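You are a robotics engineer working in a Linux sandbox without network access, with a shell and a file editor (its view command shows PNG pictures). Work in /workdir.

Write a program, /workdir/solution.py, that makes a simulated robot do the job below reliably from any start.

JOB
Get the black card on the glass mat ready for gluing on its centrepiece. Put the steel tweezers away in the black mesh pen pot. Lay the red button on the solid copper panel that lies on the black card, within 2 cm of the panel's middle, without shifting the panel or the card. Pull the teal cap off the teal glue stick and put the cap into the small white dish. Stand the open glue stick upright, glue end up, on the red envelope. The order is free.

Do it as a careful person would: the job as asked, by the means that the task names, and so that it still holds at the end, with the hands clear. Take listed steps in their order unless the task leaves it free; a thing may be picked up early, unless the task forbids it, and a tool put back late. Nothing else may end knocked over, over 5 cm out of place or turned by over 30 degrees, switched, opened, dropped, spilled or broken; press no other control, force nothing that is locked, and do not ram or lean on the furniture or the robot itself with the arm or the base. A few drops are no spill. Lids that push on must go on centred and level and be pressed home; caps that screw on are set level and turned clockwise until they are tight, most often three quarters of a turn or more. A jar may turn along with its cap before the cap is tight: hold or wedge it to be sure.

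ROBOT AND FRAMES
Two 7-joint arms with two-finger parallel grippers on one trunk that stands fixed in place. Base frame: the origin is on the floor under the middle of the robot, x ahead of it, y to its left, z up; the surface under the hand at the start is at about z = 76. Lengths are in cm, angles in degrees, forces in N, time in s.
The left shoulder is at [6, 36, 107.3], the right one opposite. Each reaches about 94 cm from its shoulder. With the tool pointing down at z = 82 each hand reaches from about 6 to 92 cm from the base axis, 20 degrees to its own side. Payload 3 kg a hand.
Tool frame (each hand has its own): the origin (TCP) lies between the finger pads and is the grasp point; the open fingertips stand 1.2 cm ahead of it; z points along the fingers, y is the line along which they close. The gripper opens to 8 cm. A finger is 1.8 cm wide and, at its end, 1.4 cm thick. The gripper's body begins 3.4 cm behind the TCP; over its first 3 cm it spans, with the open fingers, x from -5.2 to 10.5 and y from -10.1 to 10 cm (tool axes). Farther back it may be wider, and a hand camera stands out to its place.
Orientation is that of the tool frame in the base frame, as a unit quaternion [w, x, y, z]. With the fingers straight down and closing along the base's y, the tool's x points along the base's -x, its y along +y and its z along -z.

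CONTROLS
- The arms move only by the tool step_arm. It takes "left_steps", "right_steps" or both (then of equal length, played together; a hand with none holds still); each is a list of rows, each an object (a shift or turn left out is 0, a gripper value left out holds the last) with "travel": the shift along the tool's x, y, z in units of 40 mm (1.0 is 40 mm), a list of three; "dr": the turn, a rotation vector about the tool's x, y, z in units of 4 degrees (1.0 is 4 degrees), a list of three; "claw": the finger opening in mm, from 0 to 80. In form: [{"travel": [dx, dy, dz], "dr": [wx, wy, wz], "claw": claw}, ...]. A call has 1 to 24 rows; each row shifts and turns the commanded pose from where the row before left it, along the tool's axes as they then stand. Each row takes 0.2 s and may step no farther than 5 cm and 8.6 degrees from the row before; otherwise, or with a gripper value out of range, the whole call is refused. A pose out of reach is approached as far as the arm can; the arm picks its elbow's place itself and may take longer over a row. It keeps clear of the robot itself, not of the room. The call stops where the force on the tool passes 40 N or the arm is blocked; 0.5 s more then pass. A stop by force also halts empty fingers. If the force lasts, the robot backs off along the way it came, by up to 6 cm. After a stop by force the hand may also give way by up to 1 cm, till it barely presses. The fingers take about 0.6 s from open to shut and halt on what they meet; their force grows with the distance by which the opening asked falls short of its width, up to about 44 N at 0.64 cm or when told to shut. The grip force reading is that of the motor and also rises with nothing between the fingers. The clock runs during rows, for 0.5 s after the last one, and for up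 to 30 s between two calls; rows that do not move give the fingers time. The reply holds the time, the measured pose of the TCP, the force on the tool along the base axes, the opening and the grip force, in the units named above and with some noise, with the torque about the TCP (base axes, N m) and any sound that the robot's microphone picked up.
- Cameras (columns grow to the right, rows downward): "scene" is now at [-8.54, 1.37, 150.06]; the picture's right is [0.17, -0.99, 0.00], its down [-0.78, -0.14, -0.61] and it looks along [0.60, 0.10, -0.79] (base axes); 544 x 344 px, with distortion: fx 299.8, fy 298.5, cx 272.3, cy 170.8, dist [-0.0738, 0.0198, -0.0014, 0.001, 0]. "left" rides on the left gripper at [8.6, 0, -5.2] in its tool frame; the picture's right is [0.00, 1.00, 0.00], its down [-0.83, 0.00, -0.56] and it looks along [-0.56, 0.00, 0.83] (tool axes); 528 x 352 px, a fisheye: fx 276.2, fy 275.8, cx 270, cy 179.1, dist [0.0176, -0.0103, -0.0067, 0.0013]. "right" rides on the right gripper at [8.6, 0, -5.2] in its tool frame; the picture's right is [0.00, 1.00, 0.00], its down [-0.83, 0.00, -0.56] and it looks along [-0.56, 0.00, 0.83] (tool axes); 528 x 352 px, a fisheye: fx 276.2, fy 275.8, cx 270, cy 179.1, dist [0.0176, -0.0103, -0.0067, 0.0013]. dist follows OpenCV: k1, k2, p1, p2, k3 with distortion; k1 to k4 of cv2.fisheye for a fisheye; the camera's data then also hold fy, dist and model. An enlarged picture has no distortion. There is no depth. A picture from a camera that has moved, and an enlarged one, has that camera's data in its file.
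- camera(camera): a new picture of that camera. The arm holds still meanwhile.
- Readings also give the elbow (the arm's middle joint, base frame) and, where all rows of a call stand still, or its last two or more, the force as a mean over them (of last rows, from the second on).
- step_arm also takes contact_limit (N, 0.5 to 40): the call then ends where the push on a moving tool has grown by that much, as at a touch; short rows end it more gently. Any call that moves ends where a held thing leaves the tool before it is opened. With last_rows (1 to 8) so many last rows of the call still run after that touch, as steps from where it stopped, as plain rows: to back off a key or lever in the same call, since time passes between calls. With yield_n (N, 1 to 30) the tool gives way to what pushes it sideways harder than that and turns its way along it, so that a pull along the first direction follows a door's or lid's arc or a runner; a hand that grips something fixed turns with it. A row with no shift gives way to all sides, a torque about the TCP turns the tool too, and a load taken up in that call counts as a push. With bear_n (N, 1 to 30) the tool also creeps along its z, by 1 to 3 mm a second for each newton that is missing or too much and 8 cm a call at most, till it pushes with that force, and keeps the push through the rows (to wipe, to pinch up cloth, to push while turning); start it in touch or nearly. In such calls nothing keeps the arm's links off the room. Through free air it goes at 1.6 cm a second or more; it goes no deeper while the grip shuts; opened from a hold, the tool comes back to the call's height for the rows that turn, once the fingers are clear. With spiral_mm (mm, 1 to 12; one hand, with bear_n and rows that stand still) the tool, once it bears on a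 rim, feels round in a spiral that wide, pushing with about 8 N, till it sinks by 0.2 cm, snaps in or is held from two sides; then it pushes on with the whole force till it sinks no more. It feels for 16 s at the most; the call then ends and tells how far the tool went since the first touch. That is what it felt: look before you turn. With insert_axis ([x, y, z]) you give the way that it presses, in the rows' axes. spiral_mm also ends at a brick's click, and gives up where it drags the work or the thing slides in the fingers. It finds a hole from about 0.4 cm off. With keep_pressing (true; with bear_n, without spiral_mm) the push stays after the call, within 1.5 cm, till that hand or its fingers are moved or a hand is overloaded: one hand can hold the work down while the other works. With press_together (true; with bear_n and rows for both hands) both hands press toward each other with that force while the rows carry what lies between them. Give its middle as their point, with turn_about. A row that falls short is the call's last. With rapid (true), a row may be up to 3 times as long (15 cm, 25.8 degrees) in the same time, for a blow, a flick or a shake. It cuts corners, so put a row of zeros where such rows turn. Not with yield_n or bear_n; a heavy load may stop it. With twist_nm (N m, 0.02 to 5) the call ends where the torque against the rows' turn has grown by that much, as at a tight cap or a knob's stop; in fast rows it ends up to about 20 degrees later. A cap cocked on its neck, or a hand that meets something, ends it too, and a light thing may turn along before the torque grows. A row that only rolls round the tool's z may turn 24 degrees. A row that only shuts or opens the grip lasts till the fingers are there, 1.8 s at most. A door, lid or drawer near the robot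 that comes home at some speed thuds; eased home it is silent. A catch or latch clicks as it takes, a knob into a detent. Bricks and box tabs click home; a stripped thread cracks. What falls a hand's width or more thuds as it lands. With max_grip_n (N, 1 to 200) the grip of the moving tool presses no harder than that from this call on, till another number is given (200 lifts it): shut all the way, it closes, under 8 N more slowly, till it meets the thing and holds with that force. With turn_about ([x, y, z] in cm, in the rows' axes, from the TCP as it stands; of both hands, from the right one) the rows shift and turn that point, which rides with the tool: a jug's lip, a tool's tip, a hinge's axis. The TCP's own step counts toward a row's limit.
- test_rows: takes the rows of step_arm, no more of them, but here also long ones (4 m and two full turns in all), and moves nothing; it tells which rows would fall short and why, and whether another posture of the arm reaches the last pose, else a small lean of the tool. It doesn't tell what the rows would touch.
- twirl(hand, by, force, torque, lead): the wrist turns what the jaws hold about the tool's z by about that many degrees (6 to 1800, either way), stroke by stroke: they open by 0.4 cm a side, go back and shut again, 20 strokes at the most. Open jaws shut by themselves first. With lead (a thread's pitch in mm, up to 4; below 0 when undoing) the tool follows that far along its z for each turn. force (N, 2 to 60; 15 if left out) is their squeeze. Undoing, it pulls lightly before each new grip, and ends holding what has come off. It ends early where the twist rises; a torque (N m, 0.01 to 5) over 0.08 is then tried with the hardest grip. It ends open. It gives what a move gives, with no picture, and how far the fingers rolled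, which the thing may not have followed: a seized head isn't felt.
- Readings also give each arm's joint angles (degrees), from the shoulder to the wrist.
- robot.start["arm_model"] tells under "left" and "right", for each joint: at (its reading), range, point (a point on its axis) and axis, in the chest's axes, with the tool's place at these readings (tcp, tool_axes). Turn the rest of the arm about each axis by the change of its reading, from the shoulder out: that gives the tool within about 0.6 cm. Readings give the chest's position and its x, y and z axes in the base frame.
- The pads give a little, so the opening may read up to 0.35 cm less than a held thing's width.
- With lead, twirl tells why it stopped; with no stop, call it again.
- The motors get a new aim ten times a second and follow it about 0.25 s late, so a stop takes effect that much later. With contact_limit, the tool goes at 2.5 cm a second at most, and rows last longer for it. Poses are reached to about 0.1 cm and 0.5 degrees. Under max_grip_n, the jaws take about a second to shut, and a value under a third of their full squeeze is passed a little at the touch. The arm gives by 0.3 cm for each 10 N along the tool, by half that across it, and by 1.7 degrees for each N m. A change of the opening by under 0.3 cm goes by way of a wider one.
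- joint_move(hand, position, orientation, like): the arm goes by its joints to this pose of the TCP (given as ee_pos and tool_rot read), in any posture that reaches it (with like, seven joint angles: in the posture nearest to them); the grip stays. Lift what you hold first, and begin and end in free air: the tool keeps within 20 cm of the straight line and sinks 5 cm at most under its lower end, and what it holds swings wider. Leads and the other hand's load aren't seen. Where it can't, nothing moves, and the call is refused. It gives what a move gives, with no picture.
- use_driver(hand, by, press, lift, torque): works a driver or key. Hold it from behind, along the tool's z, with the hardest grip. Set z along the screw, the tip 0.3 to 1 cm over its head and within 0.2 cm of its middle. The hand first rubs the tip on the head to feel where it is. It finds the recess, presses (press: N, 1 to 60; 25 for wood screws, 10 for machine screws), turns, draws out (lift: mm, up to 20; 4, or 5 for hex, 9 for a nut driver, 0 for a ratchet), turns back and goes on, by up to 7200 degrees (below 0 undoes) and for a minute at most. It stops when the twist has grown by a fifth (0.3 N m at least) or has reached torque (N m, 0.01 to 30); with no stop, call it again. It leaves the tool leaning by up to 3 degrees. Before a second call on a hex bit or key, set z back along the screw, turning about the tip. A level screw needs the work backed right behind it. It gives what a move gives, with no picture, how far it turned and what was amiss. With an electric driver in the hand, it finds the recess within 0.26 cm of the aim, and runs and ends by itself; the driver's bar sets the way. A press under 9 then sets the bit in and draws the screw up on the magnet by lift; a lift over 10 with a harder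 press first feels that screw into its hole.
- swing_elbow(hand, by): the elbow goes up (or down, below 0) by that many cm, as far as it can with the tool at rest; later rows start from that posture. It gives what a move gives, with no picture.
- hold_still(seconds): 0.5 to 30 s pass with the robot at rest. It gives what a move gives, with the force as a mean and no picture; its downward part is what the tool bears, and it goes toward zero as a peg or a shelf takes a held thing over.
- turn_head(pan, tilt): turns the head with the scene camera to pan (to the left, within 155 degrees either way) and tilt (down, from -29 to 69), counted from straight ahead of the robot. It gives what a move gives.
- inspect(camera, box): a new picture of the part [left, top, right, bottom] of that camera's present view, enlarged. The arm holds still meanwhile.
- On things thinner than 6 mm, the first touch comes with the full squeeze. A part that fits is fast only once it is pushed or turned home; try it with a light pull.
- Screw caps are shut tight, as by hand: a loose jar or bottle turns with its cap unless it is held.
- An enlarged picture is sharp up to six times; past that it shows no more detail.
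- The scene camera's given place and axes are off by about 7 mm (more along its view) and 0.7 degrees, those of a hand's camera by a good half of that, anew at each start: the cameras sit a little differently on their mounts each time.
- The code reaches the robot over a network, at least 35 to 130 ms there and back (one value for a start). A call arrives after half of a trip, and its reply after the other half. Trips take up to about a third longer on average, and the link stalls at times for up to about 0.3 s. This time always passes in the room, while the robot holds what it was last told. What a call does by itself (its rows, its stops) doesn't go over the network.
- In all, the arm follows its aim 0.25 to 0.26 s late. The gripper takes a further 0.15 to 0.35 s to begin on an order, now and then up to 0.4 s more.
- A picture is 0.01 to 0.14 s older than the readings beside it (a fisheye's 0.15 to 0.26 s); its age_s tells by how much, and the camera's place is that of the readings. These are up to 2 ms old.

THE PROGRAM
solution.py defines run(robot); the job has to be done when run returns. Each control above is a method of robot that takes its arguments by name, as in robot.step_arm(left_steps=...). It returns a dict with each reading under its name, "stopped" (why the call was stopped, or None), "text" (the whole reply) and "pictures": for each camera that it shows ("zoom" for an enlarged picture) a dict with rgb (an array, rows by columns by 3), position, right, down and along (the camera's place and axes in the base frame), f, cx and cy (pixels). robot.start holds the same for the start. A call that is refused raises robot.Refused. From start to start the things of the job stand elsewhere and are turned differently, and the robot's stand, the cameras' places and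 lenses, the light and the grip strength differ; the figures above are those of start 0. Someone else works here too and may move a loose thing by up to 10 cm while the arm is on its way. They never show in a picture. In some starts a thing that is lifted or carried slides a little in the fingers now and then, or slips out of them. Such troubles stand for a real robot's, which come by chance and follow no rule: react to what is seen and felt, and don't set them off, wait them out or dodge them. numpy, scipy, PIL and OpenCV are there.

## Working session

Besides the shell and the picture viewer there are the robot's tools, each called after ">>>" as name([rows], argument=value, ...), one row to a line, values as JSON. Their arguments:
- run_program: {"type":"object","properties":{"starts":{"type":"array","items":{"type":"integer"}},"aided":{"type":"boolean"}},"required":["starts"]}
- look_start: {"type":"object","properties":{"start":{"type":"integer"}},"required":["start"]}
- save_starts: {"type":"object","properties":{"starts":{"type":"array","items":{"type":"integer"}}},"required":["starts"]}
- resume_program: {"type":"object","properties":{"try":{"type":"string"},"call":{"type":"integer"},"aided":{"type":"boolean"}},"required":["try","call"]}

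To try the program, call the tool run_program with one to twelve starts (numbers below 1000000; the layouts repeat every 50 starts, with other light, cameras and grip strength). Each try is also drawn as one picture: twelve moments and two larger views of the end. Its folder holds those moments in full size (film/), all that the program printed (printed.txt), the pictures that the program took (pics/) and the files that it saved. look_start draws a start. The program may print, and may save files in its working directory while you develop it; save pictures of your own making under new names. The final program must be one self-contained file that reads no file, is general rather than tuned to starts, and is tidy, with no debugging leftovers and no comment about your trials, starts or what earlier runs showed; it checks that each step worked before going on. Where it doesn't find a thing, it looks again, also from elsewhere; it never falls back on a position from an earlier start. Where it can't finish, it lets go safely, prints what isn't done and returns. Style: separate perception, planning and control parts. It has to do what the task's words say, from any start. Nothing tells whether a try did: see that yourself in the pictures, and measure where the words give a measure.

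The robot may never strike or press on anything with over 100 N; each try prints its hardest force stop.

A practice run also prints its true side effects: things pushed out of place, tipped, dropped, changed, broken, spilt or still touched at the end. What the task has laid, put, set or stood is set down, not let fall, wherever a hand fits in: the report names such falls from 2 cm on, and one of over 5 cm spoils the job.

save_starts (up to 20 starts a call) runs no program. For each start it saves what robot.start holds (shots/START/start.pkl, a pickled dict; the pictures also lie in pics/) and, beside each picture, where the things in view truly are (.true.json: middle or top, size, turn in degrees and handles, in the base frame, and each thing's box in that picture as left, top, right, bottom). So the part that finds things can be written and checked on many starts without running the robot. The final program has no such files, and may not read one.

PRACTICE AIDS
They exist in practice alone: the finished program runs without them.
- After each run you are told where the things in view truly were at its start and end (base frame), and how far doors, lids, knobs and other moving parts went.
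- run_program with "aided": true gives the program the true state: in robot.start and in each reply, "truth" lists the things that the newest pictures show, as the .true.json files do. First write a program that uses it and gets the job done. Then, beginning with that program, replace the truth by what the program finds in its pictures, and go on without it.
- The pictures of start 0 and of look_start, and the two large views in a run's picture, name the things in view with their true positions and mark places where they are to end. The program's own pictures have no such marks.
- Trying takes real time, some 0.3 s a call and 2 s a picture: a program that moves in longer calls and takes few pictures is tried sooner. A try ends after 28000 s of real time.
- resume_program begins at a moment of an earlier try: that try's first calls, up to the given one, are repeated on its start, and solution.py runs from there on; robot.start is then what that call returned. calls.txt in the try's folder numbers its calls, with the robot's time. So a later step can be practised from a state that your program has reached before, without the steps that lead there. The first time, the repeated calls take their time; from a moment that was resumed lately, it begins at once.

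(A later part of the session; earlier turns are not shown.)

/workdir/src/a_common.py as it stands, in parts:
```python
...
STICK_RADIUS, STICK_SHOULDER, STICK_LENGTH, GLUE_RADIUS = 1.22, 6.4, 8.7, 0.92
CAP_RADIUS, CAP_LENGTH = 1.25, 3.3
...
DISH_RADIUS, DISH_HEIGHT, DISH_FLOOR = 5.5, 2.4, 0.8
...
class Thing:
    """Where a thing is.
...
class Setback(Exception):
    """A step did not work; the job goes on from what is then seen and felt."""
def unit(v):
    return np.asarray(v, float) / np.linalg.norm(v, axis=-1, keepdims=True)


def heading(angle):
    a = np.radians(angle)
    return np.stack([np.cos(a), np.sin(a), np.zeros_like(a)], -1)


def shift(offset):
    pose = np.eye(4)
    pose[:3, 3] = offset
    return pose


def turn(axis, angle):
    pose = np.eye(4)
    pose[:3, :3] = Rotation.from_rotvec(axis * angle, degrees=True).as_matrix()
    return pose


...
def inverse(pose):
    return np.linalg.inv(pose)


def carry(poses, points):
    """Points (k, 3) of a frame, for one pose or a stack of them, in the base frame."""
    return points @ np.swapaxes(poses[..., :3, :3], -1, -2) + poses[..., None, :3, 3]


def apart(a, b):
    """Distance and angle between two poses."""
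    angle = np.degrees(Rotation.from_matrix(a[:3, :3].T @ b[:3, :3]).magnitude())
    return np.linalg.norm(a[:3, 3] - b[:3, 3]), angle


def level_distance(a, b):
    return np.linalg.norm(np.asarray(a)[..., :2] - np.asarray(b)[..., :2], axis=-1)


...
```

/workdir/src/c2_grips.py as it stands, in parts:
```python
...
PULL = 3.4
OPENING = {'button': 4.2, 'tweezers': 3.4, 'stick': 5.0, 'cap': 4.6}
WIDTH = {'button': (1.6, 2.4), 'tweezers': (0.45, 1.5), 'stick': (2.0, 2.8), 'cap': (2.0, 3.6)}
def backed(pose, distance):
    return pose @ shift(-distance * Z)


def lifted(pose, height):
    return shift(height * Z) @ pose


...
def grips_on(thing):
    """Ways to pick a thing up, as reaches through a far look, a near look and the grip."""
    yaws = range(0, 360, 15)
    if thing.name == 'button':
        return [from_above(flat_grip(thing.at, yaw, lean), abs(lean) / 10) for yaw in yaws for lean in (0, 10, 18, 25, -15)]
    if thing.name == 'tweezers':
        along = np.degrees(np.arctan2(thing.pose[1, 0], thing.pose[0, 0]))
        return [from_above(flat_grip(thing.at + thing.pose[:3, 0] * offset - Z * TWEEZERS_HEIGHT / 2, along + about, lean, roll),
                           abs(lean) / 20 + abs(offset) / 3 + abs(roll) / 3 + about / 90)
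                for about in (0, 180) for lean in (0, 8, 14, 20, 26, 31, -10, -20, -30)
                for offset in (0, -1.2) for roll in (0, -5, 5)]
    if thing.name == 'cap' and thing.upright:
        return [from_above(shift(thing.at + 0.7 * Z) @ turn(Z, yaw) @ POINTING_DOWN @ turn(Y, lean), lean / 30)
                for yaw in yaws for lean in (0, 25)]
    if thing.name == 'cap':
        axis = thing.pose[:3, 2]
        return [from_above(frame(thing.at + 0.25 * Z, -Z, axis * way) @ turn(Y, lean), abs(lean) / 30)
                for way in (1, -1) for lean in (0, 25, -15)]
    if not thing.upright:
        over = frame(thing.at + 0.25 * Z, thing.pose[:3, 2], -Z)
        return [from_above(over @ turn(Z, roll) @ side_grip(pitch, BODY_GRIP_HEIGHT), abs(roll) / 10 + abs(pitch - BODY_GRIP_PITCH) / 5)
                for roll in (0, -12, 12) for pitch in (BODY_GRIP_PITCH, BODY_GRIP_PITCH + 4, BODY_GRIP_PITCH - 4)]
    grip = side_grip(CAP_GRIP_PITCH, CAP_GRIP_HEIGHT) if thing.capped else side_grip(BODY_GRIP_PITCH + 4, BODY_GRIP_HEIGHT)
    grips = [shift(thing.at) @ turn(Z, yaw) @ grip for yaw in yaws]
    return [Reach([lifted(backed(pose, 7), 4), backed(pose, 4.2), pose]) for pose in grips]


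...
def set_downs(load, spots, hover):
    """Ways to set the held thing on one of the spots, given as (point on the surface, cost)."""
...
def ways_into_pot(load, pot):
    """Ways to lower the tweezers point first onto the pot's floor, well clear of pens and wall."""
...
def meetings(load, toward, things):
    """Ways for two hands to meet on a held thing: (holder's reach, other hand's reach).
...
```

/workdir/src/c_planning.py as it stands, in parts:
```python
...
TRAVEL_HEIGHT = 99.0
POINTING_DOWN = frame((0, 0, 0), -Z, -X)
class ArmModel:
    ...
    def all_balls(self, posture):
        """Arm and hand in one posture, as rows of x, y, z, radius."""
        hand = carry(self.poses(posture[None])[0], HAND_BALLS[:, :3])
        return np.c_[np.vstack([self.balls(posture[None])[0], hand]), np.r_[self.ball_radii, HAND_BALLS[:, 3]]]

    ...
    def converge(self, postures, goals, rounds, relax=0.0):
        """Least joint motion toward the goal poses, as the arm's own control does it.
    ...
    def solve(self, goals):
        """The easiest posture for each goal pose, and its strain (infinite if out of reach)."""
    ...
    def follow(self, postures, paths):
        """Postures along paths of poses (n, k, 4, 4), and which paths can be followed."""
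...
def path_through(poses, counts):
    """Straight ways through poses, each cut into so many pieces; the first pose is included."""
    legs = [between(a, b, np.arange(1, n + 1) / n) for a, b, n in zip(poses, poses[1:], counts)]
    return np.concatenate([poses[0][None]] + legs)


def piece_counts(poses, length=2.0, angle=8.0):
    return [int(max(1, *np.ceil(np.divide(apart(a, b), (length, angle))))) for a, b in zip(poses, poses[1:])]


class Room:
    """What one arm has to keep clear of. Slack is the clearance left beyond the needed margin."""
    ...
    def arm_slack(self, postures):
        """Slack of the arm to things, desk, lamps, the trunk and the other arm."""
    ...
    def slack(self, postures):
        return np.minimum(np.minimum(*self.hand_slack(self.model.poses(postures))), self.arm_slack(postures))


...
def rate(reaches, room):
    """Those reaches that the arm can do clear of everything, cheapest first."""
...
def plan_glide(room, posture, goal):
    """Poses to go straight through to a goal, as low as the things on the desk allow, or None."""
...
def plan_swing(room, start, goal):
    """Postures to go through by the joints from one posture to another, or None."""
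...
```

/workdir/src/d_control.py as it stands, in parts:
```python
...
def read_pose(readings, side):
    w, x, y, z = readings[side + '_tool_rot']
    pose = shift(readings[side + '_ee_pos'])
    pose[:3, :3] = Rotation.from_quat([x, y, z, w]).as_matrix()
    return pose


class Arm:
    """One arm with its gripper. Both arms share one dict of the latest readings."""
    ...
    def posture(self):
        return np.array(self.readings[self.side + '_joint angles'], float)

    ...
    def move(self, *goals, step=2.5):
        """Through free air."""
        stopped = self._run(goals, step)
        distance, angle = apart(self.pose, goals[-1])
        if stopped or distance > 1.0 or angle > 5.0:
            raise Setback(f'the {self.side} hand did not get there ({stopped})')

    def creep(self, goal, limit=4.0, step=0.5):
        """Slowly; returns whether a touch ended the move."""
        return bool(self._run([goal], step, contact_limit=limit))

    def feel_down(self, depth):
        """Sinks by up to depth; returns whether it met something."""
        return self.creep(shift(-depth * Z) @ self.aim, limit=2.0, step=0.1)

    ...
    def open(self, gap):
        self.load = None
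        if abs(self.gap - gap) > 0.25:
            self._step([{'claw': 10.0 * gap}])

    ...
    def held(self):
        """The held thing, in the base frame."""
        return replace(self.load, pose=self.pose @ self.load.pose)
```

```bash
cd /workdir; sed -i 's/over = frame(thing.at + 0.25 \* Z/over = frame(thing.at + 0.4 * Z/' src/c2_grips.py; cat > src/e_job.py <<'E'
# ======================================================================================
# The job
# ======================================================================================

def say(text):
    print(text)


def has_moved(before, now):
    turned = 0.0
    if before.name == 'tweezers' or not before.upright or not now.upright:
        turned = apart(before.pose, now.pose)[1]
    pens = max((np.abs(np.subtract(a, b)).max() for a, b in zip(before.pens, now.pens)), default=0.0)
    return level_distance(before.at, now.at) > 1.0 or turned > 8.0 or pens > 1.5 or len(before.pens) != len(now.pens)


class Job:
    def __init__(self, robot):
        self.robot = robot
        readings = dict(robot.start)
        self.left, self.right = self.arms = [Arm(robot, side, readings) for side in ('left', 'right')]
        self.eyes = Eyes(robot, self.arms)
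        self.things = {}

    # ---- Getting an arm somewhere ----------------------------------------------------

    def other(self, arm):
        return self.left if arm is self.right else self.right

    def room(self, arm, gap=None, skip=None, into=None, other='now'):
        """other: 'now' for the other arm as it stands, None to leave it out, or a posture of it close by."""
        things = [thing for name, thing in self.things.items() if name != skip]
        mate = self.other(arm)
        close_by = isinstance(other, np.ndarray)
        balls = None if other is None else mate.model.all_balls(other if close_by else mate.posture)
        return Room(things, arm.model, gap or arm.gap, arm.load, balls, not close_by, into)

    def swing(self, arm, posture):
        route = plan_swing(self.room(arm), arm.posture, posture)
        if route is None:
            raise Setback(f'no clear way for the {arm.side} arm')
        for via in route:
            arm.swing(via)

    def park(self, arm):
        """To its own side, where it is in no way and hides nothing."""
        poses = np.array([shift((38, 44 * arm.model.sign, TRAVEL_HEIGHT + 2)) @ turn(Z, yaw) @ POINTING_DOWN for yaw in (0, -90, 90, 180)])
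        if arm.load is None:
            poses = poses[:1]
        postures, strain = arm.model.solve(poses)
        goal = postures[np.argmin(strain + np.abs(postures - arm.posture).max(1) / 100)]
        if np.abs(goal - arm.posture).max() > 8:
            self.swing(arm, goal)

    def can_follow(self, room, posture, poses, tolerance=0.0):
        postures, followed = room.model.follow(posture[None], path_through(poses, piece_counts(poses))[None])
        return followed[0] and room.slack(postures[0]).min() >= -tolerance

    def go_to(self, arm, poses, posture, room):
        """To the first of the poses, in a posture from which the rest can be followed."""
        mate = self.other(arm)
        if self.room(arm).arm_slack(posture[None])[0] < min(0.0, room.arm_slack(posture[None])[0]) and room.other is None:
            self.park(mate)
        if arm.load is not None or np.abs(posture - arm.posture).max() < 25:
            glide = plan_glide(self.room(arm), arm.posture, poses[0])
            if glide and arm.model.strain(glide[1]) < arm.model.strain(posture) + 1.0 and self.can_follow(room, glide[1], poses):
                arm.move(*glide[0])
                return
        if plan_swing(self.room(arm), arm.posture, posture) is None and room.other is None:
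            self.park(mate)
        self.swing(arm, posture)
        if apart(arm.aim, poses[0])[0] > 0.3:
            arm.move(poses[0])

    def choose(self, arms, reaches, **room_options):
        """The best arm and reach, with the room that was assumed."""
        options = []
        for arm in arms:
            room = self.room(arm, other=None, **room_options)
            rated = rate(reaches, room)[:40]
            if rated:
                in_the_way = self.room(arm).arm_slack(np.array([reach.postures[0] for reach in rated])) < 0
                options += [(reach.cost + np.abs(reach.postures[0] - arm.posture).max() / 300 + crossed, arm, reach, room)
                            for reach, crossed in zip(rated, in_the_way)]
        if not options:
            raise Setback('no way to reach it clear of other things')
        return min(options, key=lambda option: option[0])[1:]

    def home_in(self, name, arms, make_reaches, prepare=None, **room_options):
        """Goes along a reach up to its last but one pose, looking at the named thing on the way.

        The reach follows small corrections; where the thing has been moved, it is planned anew.
        Returns the arm and the last pose.
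        """
        for _ in range(5):
            arm, reach, room = self.choose(arms, make_reaches(self.things[name]), **room_options)
            poses, planned = reach.poses, self.things[name]
            for mate in self.arms:
                if mate is not arm and mate.load is None:
                    self.park(mate)
            if prepare:
                prepare(arm)
            self.go_to(arm, poses, reach.postures[0], room)
            for stage in range(len(poses) - 1):
                self.look_again(arm, name, sure=stage == 0)
                now = self.things[name]
                change = now.pose @ inverse(planned.pose) if name == 'tweezers' or not now.upright else shift(now.at - planned.at)
                ahead = [arm.aim] + [change @ pose for pose in poses[stage + 1:]]
                if has_moved(planned, now) or not self.can_follow(self.room(arm, **room_options), arm.posture, ahead, 0.3):
                    say(f'the {name} is not where it was; planning anew')
                    if stage:
                        arm.move(poses[0])
                    break
                if len(ahead) == 2:
                    return arm, ahead[-1]
                if arm.creep(ahead[1], limit=5.0):
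                    if name == 'pot':
                        arm.move(shift(Z * (poses[0][2, 3] - arm.aim[2, 3])) @ arm.aim)
                    raise Setback(f'touched something on the way to the {name}')
        raise Setback(f'could not get lined up with the {name}')

    def look_again(self, arm, name, sure):
        seen = self.eyes.close_look(arm, self.things[name], self.things)
        if seen is not None:
            self.things[name] = seen
        elif sure:
            raise Setback(f'the {name} is not in sight')

    def back_off(self, arm, opening):
        """Lets go and takes the hand away without touching what it held."""
        arm.open(opening)
        away = backed(arm.aim, 5.5)
        arm.move(away, lifted(away, 5.0), step=1.5)

    # ---- Picking up and setting down -------------------------------------------------

    def pick(self, name):
        arm, grip = self.home_in(name, self.arms, grips_on, lambda arm: arm.open(OPENING[name]), gap=OPENING[name], skip=name)
        if name in ('button', 'tweezers'):
            if arm.creep(lifted(grip, 0.8)) or not arm.feel_down(1.6) or arm.pose[2, 3] > grip[2, 3] + 0.7:
                raise Setback(f'the fingers did not come down beside the {name}')
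            thing = replace(self.things[name], pose=shift(Z * (arm.pose[2, 3] - grip[2, 3])) @ self.things[name].pose)
        else:
            if arm.creep(grip):
                raise Setback(f'touched something beside the {name}')
            thing = self.things[name]
        if not arm.grip(thing, *WIDTH[name]):
            self.back_off(arm, OPENING[name])
            raise Setback(f'missed the {name}')
        arm.load.pose[1, 3] -= carry(arm.load.pose, thing.balls()[:, :3])[:, 1].mean()
        del self.things[name]
        arm.move(lifted(arm.aim, 3.0), step=1.0)
        say(f'holding the {name}')

    def lower_and_release(self, arm, pose, above=1.9, below=1.5):
        """Lowers the load until it rests, near the expected pose, and lets go."""
        name = arm.load.name
        touched = arm.creep(lifted(pose, 0.9), limit=2.5, step=0.25) or arm.feel_down(0.9 + below)
        error = arm.pose[2, 3] - pose[2, 3]
        if not touched or error > above:
            arm.move(lifted(arm.aim, 14.0 if name == 'tweezers' else 3.0), step=1.5)
            raise Setback(f'the {name} did not come to rest at the right height')
        rested = arm.held()
        self.back_off(arm, arm.width + (1.0 if name == 'tweezers' else 1.8))
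        return rested

    def lay_button(self, arm):
        def reaches(panel):
            return set_downs(arm.load, [(panel.at, 0.0)], 11.0)
        _, pose = self.home_in('panel', [arm], reaches)
        self.things['button'] = self.lower_and_release(arm, pose)

    def put_cap_away(self, arm):
        def reaches(dish):
            return set_downs(arm.load, [(dish.at + Z * DISH_FLOOR, 0.0)], 10.0)
        _, pose = self.home_in('dish', [arm], reaches, into='dish')
        self.things['cap'] = self.lower_and_release(arm, pose)

    def stand_stick(self, arm):
        def reaches(envelope):
            offsets = itertools.product((0, -2.5, 2.5, -4.5, 4.5), (0, -2.2, 2.2))
            return set_downs(arm.load, [(carry(envelope.pose, np.array([[u, v, 0]]))[0], np.hypot(u, v) / 4) for u, v in offsets], 7.0)
        _, pose = self.home_in('envelope', [arm], reaches)
        self.things['stick'] = self.lower_and_release(arm, pose)

    def put_tweezers_away(self, arm):
        _, pose = self.home_in('pot', [arm], lambda pot: ways_into_pot(arm.load, pot), into='pot')
        self.lower_and_release(arm, pose)

    # ---- Work for two hands ----------------------------------------------------------

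    def meet(self, holder):
        """Brings the other hand to grip what the holder has. Returns that hand."""
        taker, name = self.other(holder), holder.load.name
        pairs = meetings(holder.load, taker.model.sign, self.things)
        holder_room = self.room(holder, other=None)
        firsts = {reach.tag: reach for reach in rate([pair[0] for pair in pairs], holder_room)}
        seconds = rate([pair[1] for pair in pairs if pair[1].tag in firsts], self.room(taker, gap=OPENING[name], other=None))
        for second in sorted(seconds, key=lambda reach: reach.cost + firsts[reach.tag].cost):
            first = firsts[second.tag]
            if self.room(taker, other=first.postures[-1]).arm_slack(second.postures).min() >= 0:
                break
        else:
            raise Setback('no room for the hands to meet')
        self.go_to(holder, first.poses[::-1], first.postures[-1], holder_room)
        taker.open(OPENING[name])
        far = backed(second.poses[0], 6)
        far_posture = taker.model.converge(second.postures[:1], far[None], 6)[0][0]
        self.swing(taker, far_posture)
        in_thing = inverse(first.poses[-1] @ holder.load.pose) @ second.poses[-1]
        taker.move(second.poses[0])
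        holder.load = self.eyes.look_at_load(holder, taker)
        grip = holder.pose @ holder.load.pose @ in_thing
        if taker.creep(backed(grip, 4.0)) or taker.creep(grip) or not taker.grip(holder.held(), *WIDTH[name]):
            self.back_off(taker, OPENING[name])
            raise Setback(f'the {taker.side} hand did not get hold of the {name}')
        return taker

    def hand_over_tweezers(self, holder):
        self.meet(holder)
        holder.open(3.0)
        holder.move(backed(holder.aim, 9.0), step=1.5)

    def pull_cap(self, holder):
        taker = self.meet(holder)
        stick = taker.held()
        axis = stick.pose[:3, 2]
        holder.load = Thing('cap', inverse(holder.pose) @ stick.pose @ shift((STICK_SHOULDER + CAP_LENGTH / 2) * Z))
        taker.load.capped = False
        holder.move(shift(1.0 * axis) @ holder.aim, step=0.2)
        holder.move(shift((PULL - 1.0) * axis) @ holder.aim, step=0.6)
        holder.move(backed(holder.aim, 6.0), step=1.5)

    # ---- The whole -------------------------------------------------------------------

    def carry_on(self, arm):
        """The next step for what this hand holds."""
        load = arm.load
        if load.name == 'button':
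            self.lay_button(arm)
        elif load.name == 'cap':
            self.put_cap_away(arm)
        elif load.name == 'tweezers':
            (self.put_tweezers_away if load.pose[2, 0] < -0.8 else self.hand_over_tweezers)(arm)
        elif load.capped and inverse(load.pose)[2, 3] > STICK_SHOULDER:
            self.pull_cap(arm)
        else:
            self.stand_stick(arm)

    def run(self):
        for arm in self.arms:
            arm.move(shift(Z * min(0.0, TRAVEL_HEIGHT + 1 - arm.aim[2, 3])) @ arm.aim)
        for arm in self.arms:
            self.park(arm)
        for name in ('button', 'tweezers', 'stick'):
            self.things = self.eyes.survey(self.things)
            try:
                self.pick(name)
                while any(arm.load for arm in self.arms):
                    holding = [arm for arm in self.arms if arm.load]
                    self.carry_on(max(holding, key=lambda arm: arm.load.name == 'stick'))
            except Setback as setback:
                say(f'setback: {setback}')
                if any(arm.load for arm in self.arms):
                    return
            for arm in self.arms:
                self.park(arm)
        self.things = self.eyes.survey(self.things)


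def run(robot):
    Job(robot).run()
E
cat > dev/truth_eyes.py <<'E'
# ---- dev: truth in place of perception
import pickle, time
np.set_printoptions(precision=2,suppress=True,linewidth=200)
TRUE_NAMES={'button':'button','tweezers':'steel craft tweezers','pot':'pen pot','stick':'glue stick','cap':'glue stick cap','dish':'small dish','panel':'copper spacer panel','envelope':'red envelope'}
def true_thing(name,T):
    t=T.get(TRUE_NAMES[name])
    if t is None: return None
    c=np.array(t['centre'],float); foot=t['foot_top_z'][0]
    if name=='tweezers': return Thing(name,shift(c)@turn(Z,t['yaw']+180))
    if name=='cap': return Thing(name,shift(c))
    if name=='envelope': return Thing(name,shift([c[0],c[1],foot])@turn(Z,t['yaw']))
    th=Thing(name,shift([c[0],c[1],foot]))
    if name=='stick':
        cap=T.get('glue stick cap'); th.capped=cap is None or np.linalg.norm(np.array(cap['centre'])-c)<4.2
    if name=='pot':
        for col in ('red','yellow'):
            a,b=T.get(col+' gel pen'),T.get(col+' gel pen cap')
            if a is None: continue
            a0=np.array(a['centre'])
            d=unit(np.array(b['centre'])-a0) if b else heading(a['yaw'])*np.sin(np.radians(a['tilt']))+Z*np.cos(np.radians(a['tilt']))
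            th.pens.append((a0-6.7*d,a0+7.3*d))
    return th
class Eyes:
    def __init__(s,robot,arms): s.robot=robot; s.arms=arms; s.T={}
    def shot(s,cam):
        rep=s.robot.camera(camera=cam); new={t['name']:t for t in rep['truth']}; s.T.update(new); return new
    def survey(s,things):
        s.shot('scene'); out={n:true_thing(n,s.T) for n in TRUE_NAMES}
        out={n:t for n,t in out.items() if t is not None}
        if out['stick'].capped: out.pop('cap',None)
        return out
    def close_look(s,arm,thing,things):
        s.shot(arm.side); return true_thing(thing.name,s.T)
    def look_at_load(s,holder,taker):
        s.shot(holder.side); s.shot(taker.side); return holder.load
E
cat > dev/logging.py <<'E'
# ---- dev: log every call
import pickle, time, traceback
np.set_printoptions(precision=2,suppress=True,linewidth=200)
_NAMES={'button':'button','tweezers':'steel craft tweezers','pot':'pen pot','stick':'glue stick','cap':'glue stick cap','dish':'small dish','panel':'copper spacer panel','envelope':'red envelope'}
class Spy:
    def __init__(s,robot):
        s.r=robot; s.start=robot.start; s.Refused=robot.Refused; s.n=0; s.log=open('calls.log','w'); s.shots=[]; s.job=None; s.state=dict(robot.start); s.seen={}; s.t0=time.process_time()
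    def __getattr__(s,name):
        f=getattr(s.r,name)
        def g(**kw):
            s.n+=1
            try: rep=f(**kw)
            except s.Refused as e:
                s.log.write(f'{s.n} {name} REFUSED {e}\n'); print(f'[{s.n}] REFUSED {name} {e}'); raise
            s.state.update(rep)
            who=kw.get('hand') or ('left' if 'left_steps' in kw else 'right' if 'right_steps' in kw else None)
            stack=[fr.name for fr in traceback.extract_stack()[:-1] if fr.name not in ('<module>','run','_step','_run','<lambda>')][-4:]
            line=f'{s.n} t={s.state["time_s"]} {name} {">".join(stack)}'
            if who: line+=f' {who} {rep[who+"_ee_pos"]} gap {rep[who+"_finger_gap"]} F {rep[who+"_contact_force"]} J {[round(j) for j in rep[who+"_joint angles"]]} {rep["stopped"] or ""} {rep.get("heard","")}'
            T={t['name']:t for t in rep.get('truth',[])} if rep.get('pictures') else {}
            if rep.get('heard') and rep['heard']!='pop': print(f'[{s.n}] heard {rep["heard"]}')
            if rep.get('pictures'):
                loads={a.side:(a.load.name,a.load.pose.copy(),a.load.capped) for a in s.job.arms if a.load} if s.job else {}
                s.shots.append(dict(n=s.n,kw=kw,stack=stack,pictures=rep['pictures'],truth=T,loads=loads,state={k:v for k,v in s.state.items() if k not in('pictures','truth','text','arm_model')}))
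                for side,(nm,pose,_) in loads.items():
                    t=T.get(_NAMES[nm])
                    if t:
                        tool=read_pose(s.state,side); mid=pose[:3,3]+pose[:3,2]*{'stick':4.35,'button':0.2}.get(nm,0)
                        err=(inverse(tool)@np.r_[t['centre'],1])[:3]-mid
                        line+=f' | {nm} in {side}: off {err} tilt {t["tilt"]}'
                        if np.abs(err).max()>0.4: print(f'[{s.n}] ~~ {nm} in {side} off {err} tilt {t["tilt"]}')
                for nm,t in T.items():
                    if nm in s.seen and np.linalg.norm(np.array(t['centre'])-s.seen[nm])>0.25 and nm not in [_NAMES[k] for k in ('button','tweezers','stick','cap')]+['tweezer leg'] and 'gel pen' not in nm: print(f'[{s.n}] ~~ {nm} moved {s.seen[nm]} -> {t["centre"]}')
                    s.seen[nm]=np.array(t['centre'])
            s.log.write(line+'\n'); s.log.flush()
            return rep
        return g
def run(robot):
    global say
    spy=Spy(robot)
    say=lambda text: print(f'[{spy.n}] {text}')
    try:
        spy.job=job=Job(spy); job.run()
    finally:
        for sh in spy.shots:
            for p in sh['pictures'].values(): p['rgb']=cv2.imencode('.png',p['rgb'])[1]
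        pickle.dump(dict(shots=spy.shots,arm_model=robot.start.get('arm_model')),open('shots.pkl','wb'))
        print('cpu',round(time.process_time()-spy.t0,1))
E
cat > build.sh <<'E'
#!/bin/bash
# build.sh truth|dev|final
cd /workdir
case $1 in
 truth) cat src/a_common.py dev/truth_eyes.py src/c_planning.py src/c2_grips.py src/d_control.py src/e_job.py $2 dev/logging.py > solution.py;;
 dev) cat src/a_common.py src/b*.py src/c_planning.py src/c2_grips.py src/d_control.py src/e_job.py $2 dev/logging.py > solution.py;;
 final) cat src/a_common.py src/b*.py src/c_planning.py src/c2_grips.py src/d_control.py src/e_job.py > solution.py;;
esac
python3 -m py_compile solution.py && wc -l solution.py
E
mv dev/logging.py dev/spy.py; sed -i 's#dev/logging.py#dev/spy.py#g' build.sh; chmod +x build.sh; ./build.sh truth
```

```text
1084 solution.py
```

>>> run_program(starts=[0], aided=true)

```text
start 0: the program ran to its end; ended at 132 s after 71 calls; force stops 0; side effects: none; picture: runs/008_start0/film.png
truly, at the start (base frame, cm): steel craft tweezers middle [76.6, -2.2, 76.8], turned -122.0 degrees; pen pot middle [27.4, -3.6, 80.9], turned 25.0 degrees; button middle [37.0, -6.4, 76.2], turned -4.0 degrees; copper spacer panel middle [58.7, 19.5, 76.6], turned -93.0 degrees; glue stick middle [45.0, -8.0, 80.3], turned -90.0 degrees; small dish middle [55.9, -5.7, 77.7], turned -97.0 degrees; red envelope middle [40.7, 32.1, 76.0], turned 83.0 degrees; glue stick cap middle [45.0, -8.0, 84.1], turned -90.0 degrees; yellow gel pen cap middle [30.8, -2.6, 86.8], turned 25.0 degrees; red gel pen cap middle [30.4, -1.6, 86.7], turned 26.0 degrees; black card panel middle [58.7, 19.7, 76.5], turned -94.0 degrees; white background panel middle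 [61.5, -20.0, 76.0], turned -92.0 degrees; yellow gel pen middle [28.3, -3.8, 82.3], turned 25.0 degrees; red gel pen middle [27.8, -2.8, 82.3], turned 26.0 degrees; copper art deco frame middle [59.6, 9.6, 76.5], turned -95.0 degrees; glass craft mat middle [69.1, 19.7, 76.2], turned -90.0 degrees
truly, at the end (base frame, cm): steel craft tweezers middle [76.6, -2.2, 76.8], turned -122.0 degrees; pen pot middle [27.4, -3.6, 80.9], turned 25.0 degrees; button middle [58.6, 19.6, 76.8], turned 71.0 degrees; copper spacer panel middle [58.6, 19.5, 76.6], turned -94.0 degrees; glue stick middle [40.7, 32.2, 80.4], turned 106.0 degrees; small dish middle [55.9, -5.7, 77.7], turned -97.0 degrees; red envelope middle [40.7, 32.1, 76.0], turned 83.0 degrees; craft glue bottle middle [42.7, -52.0, 77.5], turned -90.0 degrees; cream card base middle [57.5, -35.5, 76.0], turned -88.0 degrees; white insert paper middle [59.0, -55.5, 76.0]; black card panel middle [58.7, 19.7, 76.5], turned -94.0 degrees; white background panel middle [61.5, -20.0, 76.0], turned -92.0 degrees; clear glue cap middle [72.7, 31.1, 78.1], turned -90.0 degrees; kraft gift tag middle [70.5, -28.5, 76.0], turned -94.0 degrees; yellow gel pen cap middle [30.8, -2.6, 86.8], turned 25.0 degrees
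truly, parts that move: tweezer leg turns from 0 (shut) to 4 (open) degrees: -0 at the start, -0 to -0 on the way, -0 at the end
[15] holding the button
[27] setback: no clear way for the right arm
[37] holding the stick
cpu 11.7
```

```bash
cd /workdir && ls -la . src dev runs view | head -120 && cat build.sh && cat src/a_common.py
```

```text
.:
total 96
drwxr-xr-x 10 agent agent  4096 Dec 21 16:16 .
drwxr-xr-x 22 root  root   4096 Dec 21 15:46 ..
drwxr-xr-x  2 agent agent  4096 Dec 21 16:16 __pycache__
-rwxr-xr-x  1 agent agent   510 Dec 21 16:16 build.sh
drwxr-xr-x  2 agent agent  4096 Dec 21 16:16 dev
drwxr-xr-x  2 agent agent  4096 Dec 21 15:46 pics
drwxr-xr-x  8 agent agent  4096 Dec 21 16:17 runs
drwxr-xr-x 32 agent agent  4096 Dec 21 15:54 shots
-rw-r--r--  1 agent agent 52536 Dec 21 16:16 solution.py
drwxr-xr-x  2 agent agent  4096 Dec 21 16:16 src
drwxr-xr-x  3 agent agent  4096 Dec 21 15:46 start0
drwxr-xr-x  2 agent agent  4096 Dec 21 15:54 view

dev:
total 60
drwxr-xr-x  2 agent agent 4096 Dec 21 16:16 .
drwxr-xr-x 10 agent agent 4096 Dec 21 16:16 ..
-rw-r--r--  1 agent agent 2987 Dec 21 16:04 base.py
-rw-r--r--  1 agent agent  922 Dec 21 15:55 e1.py
-rw-r--r--  1 agent agent 1003 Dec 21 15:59 e2.py
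-rw-r--r--  1 agent agent 1899 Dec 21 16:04 e3.py
-rw-r--r--  1 agent agent 4151 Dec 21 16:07 e4.py
-rw-r--r--  1 agent agent 1019 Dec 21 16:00 grid.py
-rw-r--r--  1 agent agent 2574 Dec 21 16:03 kin0.py
-rw-r--r--  1 agent agent 1422 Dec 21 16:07 kin0b.py
-rw-r--r--  1 agent agent  620 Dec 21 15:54 montage.py
-rw-r--r--  1 agent agent 3305 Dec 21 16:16 spy.py
-rw-r--r--  1 agent agent  905 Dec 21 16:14 t_plan.py
-rw-r--r--  1 agent agent 1877 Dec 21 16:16 truth_eyes.py

runs:
total 32
drwxr-xr-x  8 agent agent 4096 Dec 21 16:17 .
drwxr-xr-x 10 agent agent 4096 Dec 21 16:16 ..
drwxr-xr-x  4 agent agent 4096 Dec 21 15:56 003_start0
drwxr-xr-x  4 agent agent 4096 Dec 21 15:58 004_start0
drwxr-xr-x  4 agent agent 4096 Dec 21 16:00 005_start0
drwxr-xr-x  4 agent agent 4096 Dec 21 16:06 006_start0
drwxr-xr-x  4 agent agent 4096 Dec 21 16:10 007_start0
drwxr-xr-x  4 agent agent 4096 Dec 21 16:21 008_start0

src:
total 64
drwxr-xr-x  2 agent agent  4096 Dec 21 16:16 .
drwxr-xr-x 10 agent agent  4096 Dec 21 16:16 ..
-rw-r--r--  1 agent agent  5762 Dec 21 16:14 a_common.py
-rw-r--r--  1 agent agent  7840 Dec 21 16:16 c2_grips.py
-rw-r--r--  1 agent agent 15537 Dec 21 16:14 c_planning.py
-rw-r--r--  1 agent agent  4961 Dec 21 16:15 d_control.py
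-rw-r--r--  1 agent agent 13254 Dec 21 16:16 e_job.py

view:
total 3184
drwxr-xr-x  2 agent agent    4096 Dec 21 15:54 .
drwxr-xr-x 10 agent agent    4096 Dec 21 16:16 ..
-rw-r--r--  1 agent agent 3251890 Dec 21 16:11 a.png
#!/bin/bash
# build.sh truth|dev|final
cd /workdir
case $1 in
 truth) cat src/a_common.py dev/truth_eyes.py src/c_planning.py src/c2_grips.py src/d_control.py src/e_job.py $2 dev/spy.py > solution.py;;
 dev) cat src/a_common.py src/b*.py src/c_planning.py src/c2_grips.py src/d_control.py src/e_job.py $2 dev/spy.py > solution.py;;
 final) cat src/a_common.py src/b*.py src/c_planning.py src/c2_grips.py src/d_control.py src/e_job.py > solution.py;;
esac
python3 -m py_compile solution.py && wc -l solution.py
"""Gets a card ready for gluing: button on the copper panel, tweezers in the pen pot,
glue stick opened and stood on the envelope, its cap in the dish.

The parts, in order: the things and their measures, perception (pictures to poses),
planning (poses to collision-free motions), control (motions to robot calls), and the job.
Lengths are in cm, angles in degrees, forces in N; a pose is a 4 x 4 matrix in the base frame.
"""
import itertools
from dataclasses import dataclass, field, replace

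import cv2
import numpy as np
from scipy.optimize import least_squares
from scipy.spatial.transform import Rotation

# ======================================================================================
# The things and their measures
# ======================================================================================

DESK = 76.0
MAT = DESK + 0.5
WORK_AREA = (12.0, 104.0, -46.0, 54.0)  # x from, x to, y from, y to

BUTTON_RADIUS, BUTTON_HEIGHT = 1.08, 0.38
TWEEZERS_LENGTH, TWEEZERS_HEIGHT = 12.0, 0.55
STICK_RADIUS, STICK_SHOULDER, STICK_LENGTH, GLUE_RADIUS = 1.22, 6.4, 8.7, 0.92
CAP_RADIUS, CAP_LENGTH = 1.25, 3.3
CAPPED_LENGTH = STICK_SHOULDER + CAP_LENGTH
POT_RADIUS, POT_FOOT_RADIUS, POT_HEIGHT, POT_FLOOR = 4.0, 3.65, 9.8, 0.35
PEN_RADIUS, PEN_LENGTH, PEN_CAP_LENGTH = 0.5, 14.3, 4.4
DISH_RADIUS, DISH_HEIGHT, DISH_FLOOR = 5.5, 2.4, 0.8
PANEL_SIZE, CARD_SIZE, ENVELOPE_SIZE = (11.7, 7.8), (14.3, 10.4), (16.2, 11.4)

X, Y, Z = np.eye(3)


@dataclass
class Thing:
    """Where a thing is.

    The origin is the middle of its underside, except for the tweezers and the cap (their
    middle). The tweezers' x points to the handle, the stick's z to its glue end.
    """
    name: str
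    pose: np.ndarray
    capped: bool = False                      # of the stick
    pens: list = field(default_factory=list)  # of the pot: (foot, top) of each pen

    @property
    def at(self):
        return self.pose[:3, 3]

    @property
    def upright(self):
        return abs(self.pose[2, 2]) > 0.8

    def balls(self):
        """Its bulk as rows of x, y, z, radius in its own frame."""
        if self.name == 'button':
            return np.array([[0.8 * np.cos(a), 0.8 * np.sin(a), 0.2, 0.25] for a in np.arange(8) * np.pi / 4])
        if self.name == 'tweezers':
            return np.array([[x, 0, 0, np.interp(x, [-6, -2, 1, 6], [0.1, 0.6, 0.65, 0.4])] for x in np.linspace(-5.9, 5.6, 13)])
        if self.name == 'cap':
            return np.array([[0, 0, z, CAP_RADIUS] for z in (-0.6, 0.6)])
        length = CAPPED_LENGTH if self.capped else STICK_LENGTH
        return np.array([[0, 0, z, CAP_RADIUS] for z in np.linspace(1.1, length - 1.1, 7)])


class Setback(Exception):
    """A step did not work; the job goes on from what is then seen and felt."""


def unit(v):
    return np.asarray(v, float) / np.linalg.norm(v, axis=-1, keepdims=True)


def heading(angle):
    a = np.radians(angle)
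    return np.stack([np.cos(a), np.sin(a), np.zeros_like(a)], -1)


def shift(offset):
    pose = np.eye(4)
    pose[:3, 3] = offset
    return pose


def turn(axis, angle):
    pose = np.eye(4)
    pose[:3, :3] = Rotation.from_rotvec(axis * angle, degrees=True).as_matrix()
    return pose


def frame(origin, z, x):
    """The pose with this origin and z axis, and its x axis as near to x as can be."""
    z = unit(z)
    x = unit(x - z * np.dot(x, z))
    pose = shift(origin)
    pose[:3, :3] = np.stack([x, np.cross(z, x), z], 1)
    return pose


def inverse(pose):
    return np.linalg.inv(pose)


def carry(poses, points):
    """Points (k, 3) of a frame, for one pose or a stack of them, in the base frame."""
    return points @ np.swapaxes(poses[..., :3, :3], -1, -2) + poses[..., None, :3, 3]


def apart(a, b):
    """Distance and angle between two poses."""
    angle = np.degrees(Rotation.from_matrix(a[:3, :3].T @ b[:3, :3]).magnitude())
    return np.linalg.norm(a[:3, 3] - b[:3, 3]), angle


def level_distance(a, b):
    return np.linalg.norm(np.asarray(a)[..., :2] - np.asarray(b)[..., :2], axis=-1)


def between(a, b, shares):
    """Poses along the straight way from pose a to pose b."""
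    shares = np.asarray(shares, float)[:, None]
    swing = Rotation.from_matrix(a[:3, :3].T @ b[:3, :3]).as_rotvec()
    poses = np.tile(np.eye(4), (len(shares), 1, 1))
    poses[:, :3, :3] = a[:3, :3] @ Rotation.from_rotvec(swing * shares).as_matrix()
    poses[:, :3, 3] = a[:3, 3] + (b[:3, 3] - a[:3, 3]) * shares
    return poses


def distance_to_rod(points, a, b):
    along = np.clip((points - a) @ (b - a) / ((b - a) @ (b - a)), 0, 1)
    return np.linalg.norm(points - a - along[..., None] * (b - a), axis=-1)


def box_points(low, high, spacing):
    """Points all over the faces of a box."""
    ticks = [np.linspace(a, b, max(2, int(np.ceil((b - a) / spacing)) + 1)) for a, b in zip(low, high)]
    points = np.array(list(itertools.product(*ticks)))
    return points[(np.isclose(points, low) | np.isclose(points, high)).any(1)]


# The hand in its tool frame, as boxes (low corner, high corner).
FINGERTIP = 1.2
HAND_BOXES = [
    ((-2.1, -10.3, -6.5), (2.1, 10.3, -3.5)),    # body, front
    ((-2.9, -10.3, -12.5), (2.9, 10.3, -6.5)),   # body, back
    ((-2.4, -8.8, -15.3), (2.4, 8.8, -12.5)),    # wrist grip
    ((-5.2, -1.8, -8.4), (-3.0, 1.8, -4.6)),     # block
    ((7.4, -1.3, -8.4), (10.5, 1.3, -5.3)),      # camera
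    ((2.9, -0.6, -9.8), (7.4, 0.6, -7.8)),       # its bracket
]


def finger_boxes(gap):
    boxes = []
    for side in (-1, 1):
        for inner, outer, back, front in ((0.0, 1.4, -1.0, FINGERTIP), (0.8, 2.7, -3.5, -1.0)):
            y0, y1 = sorted((side * (gap / 2 + inner), side * (gap / 2 + outer)))
            boxes.append(((-0.9, y0, back), (0.9, y1, front)))
    return boxes
```

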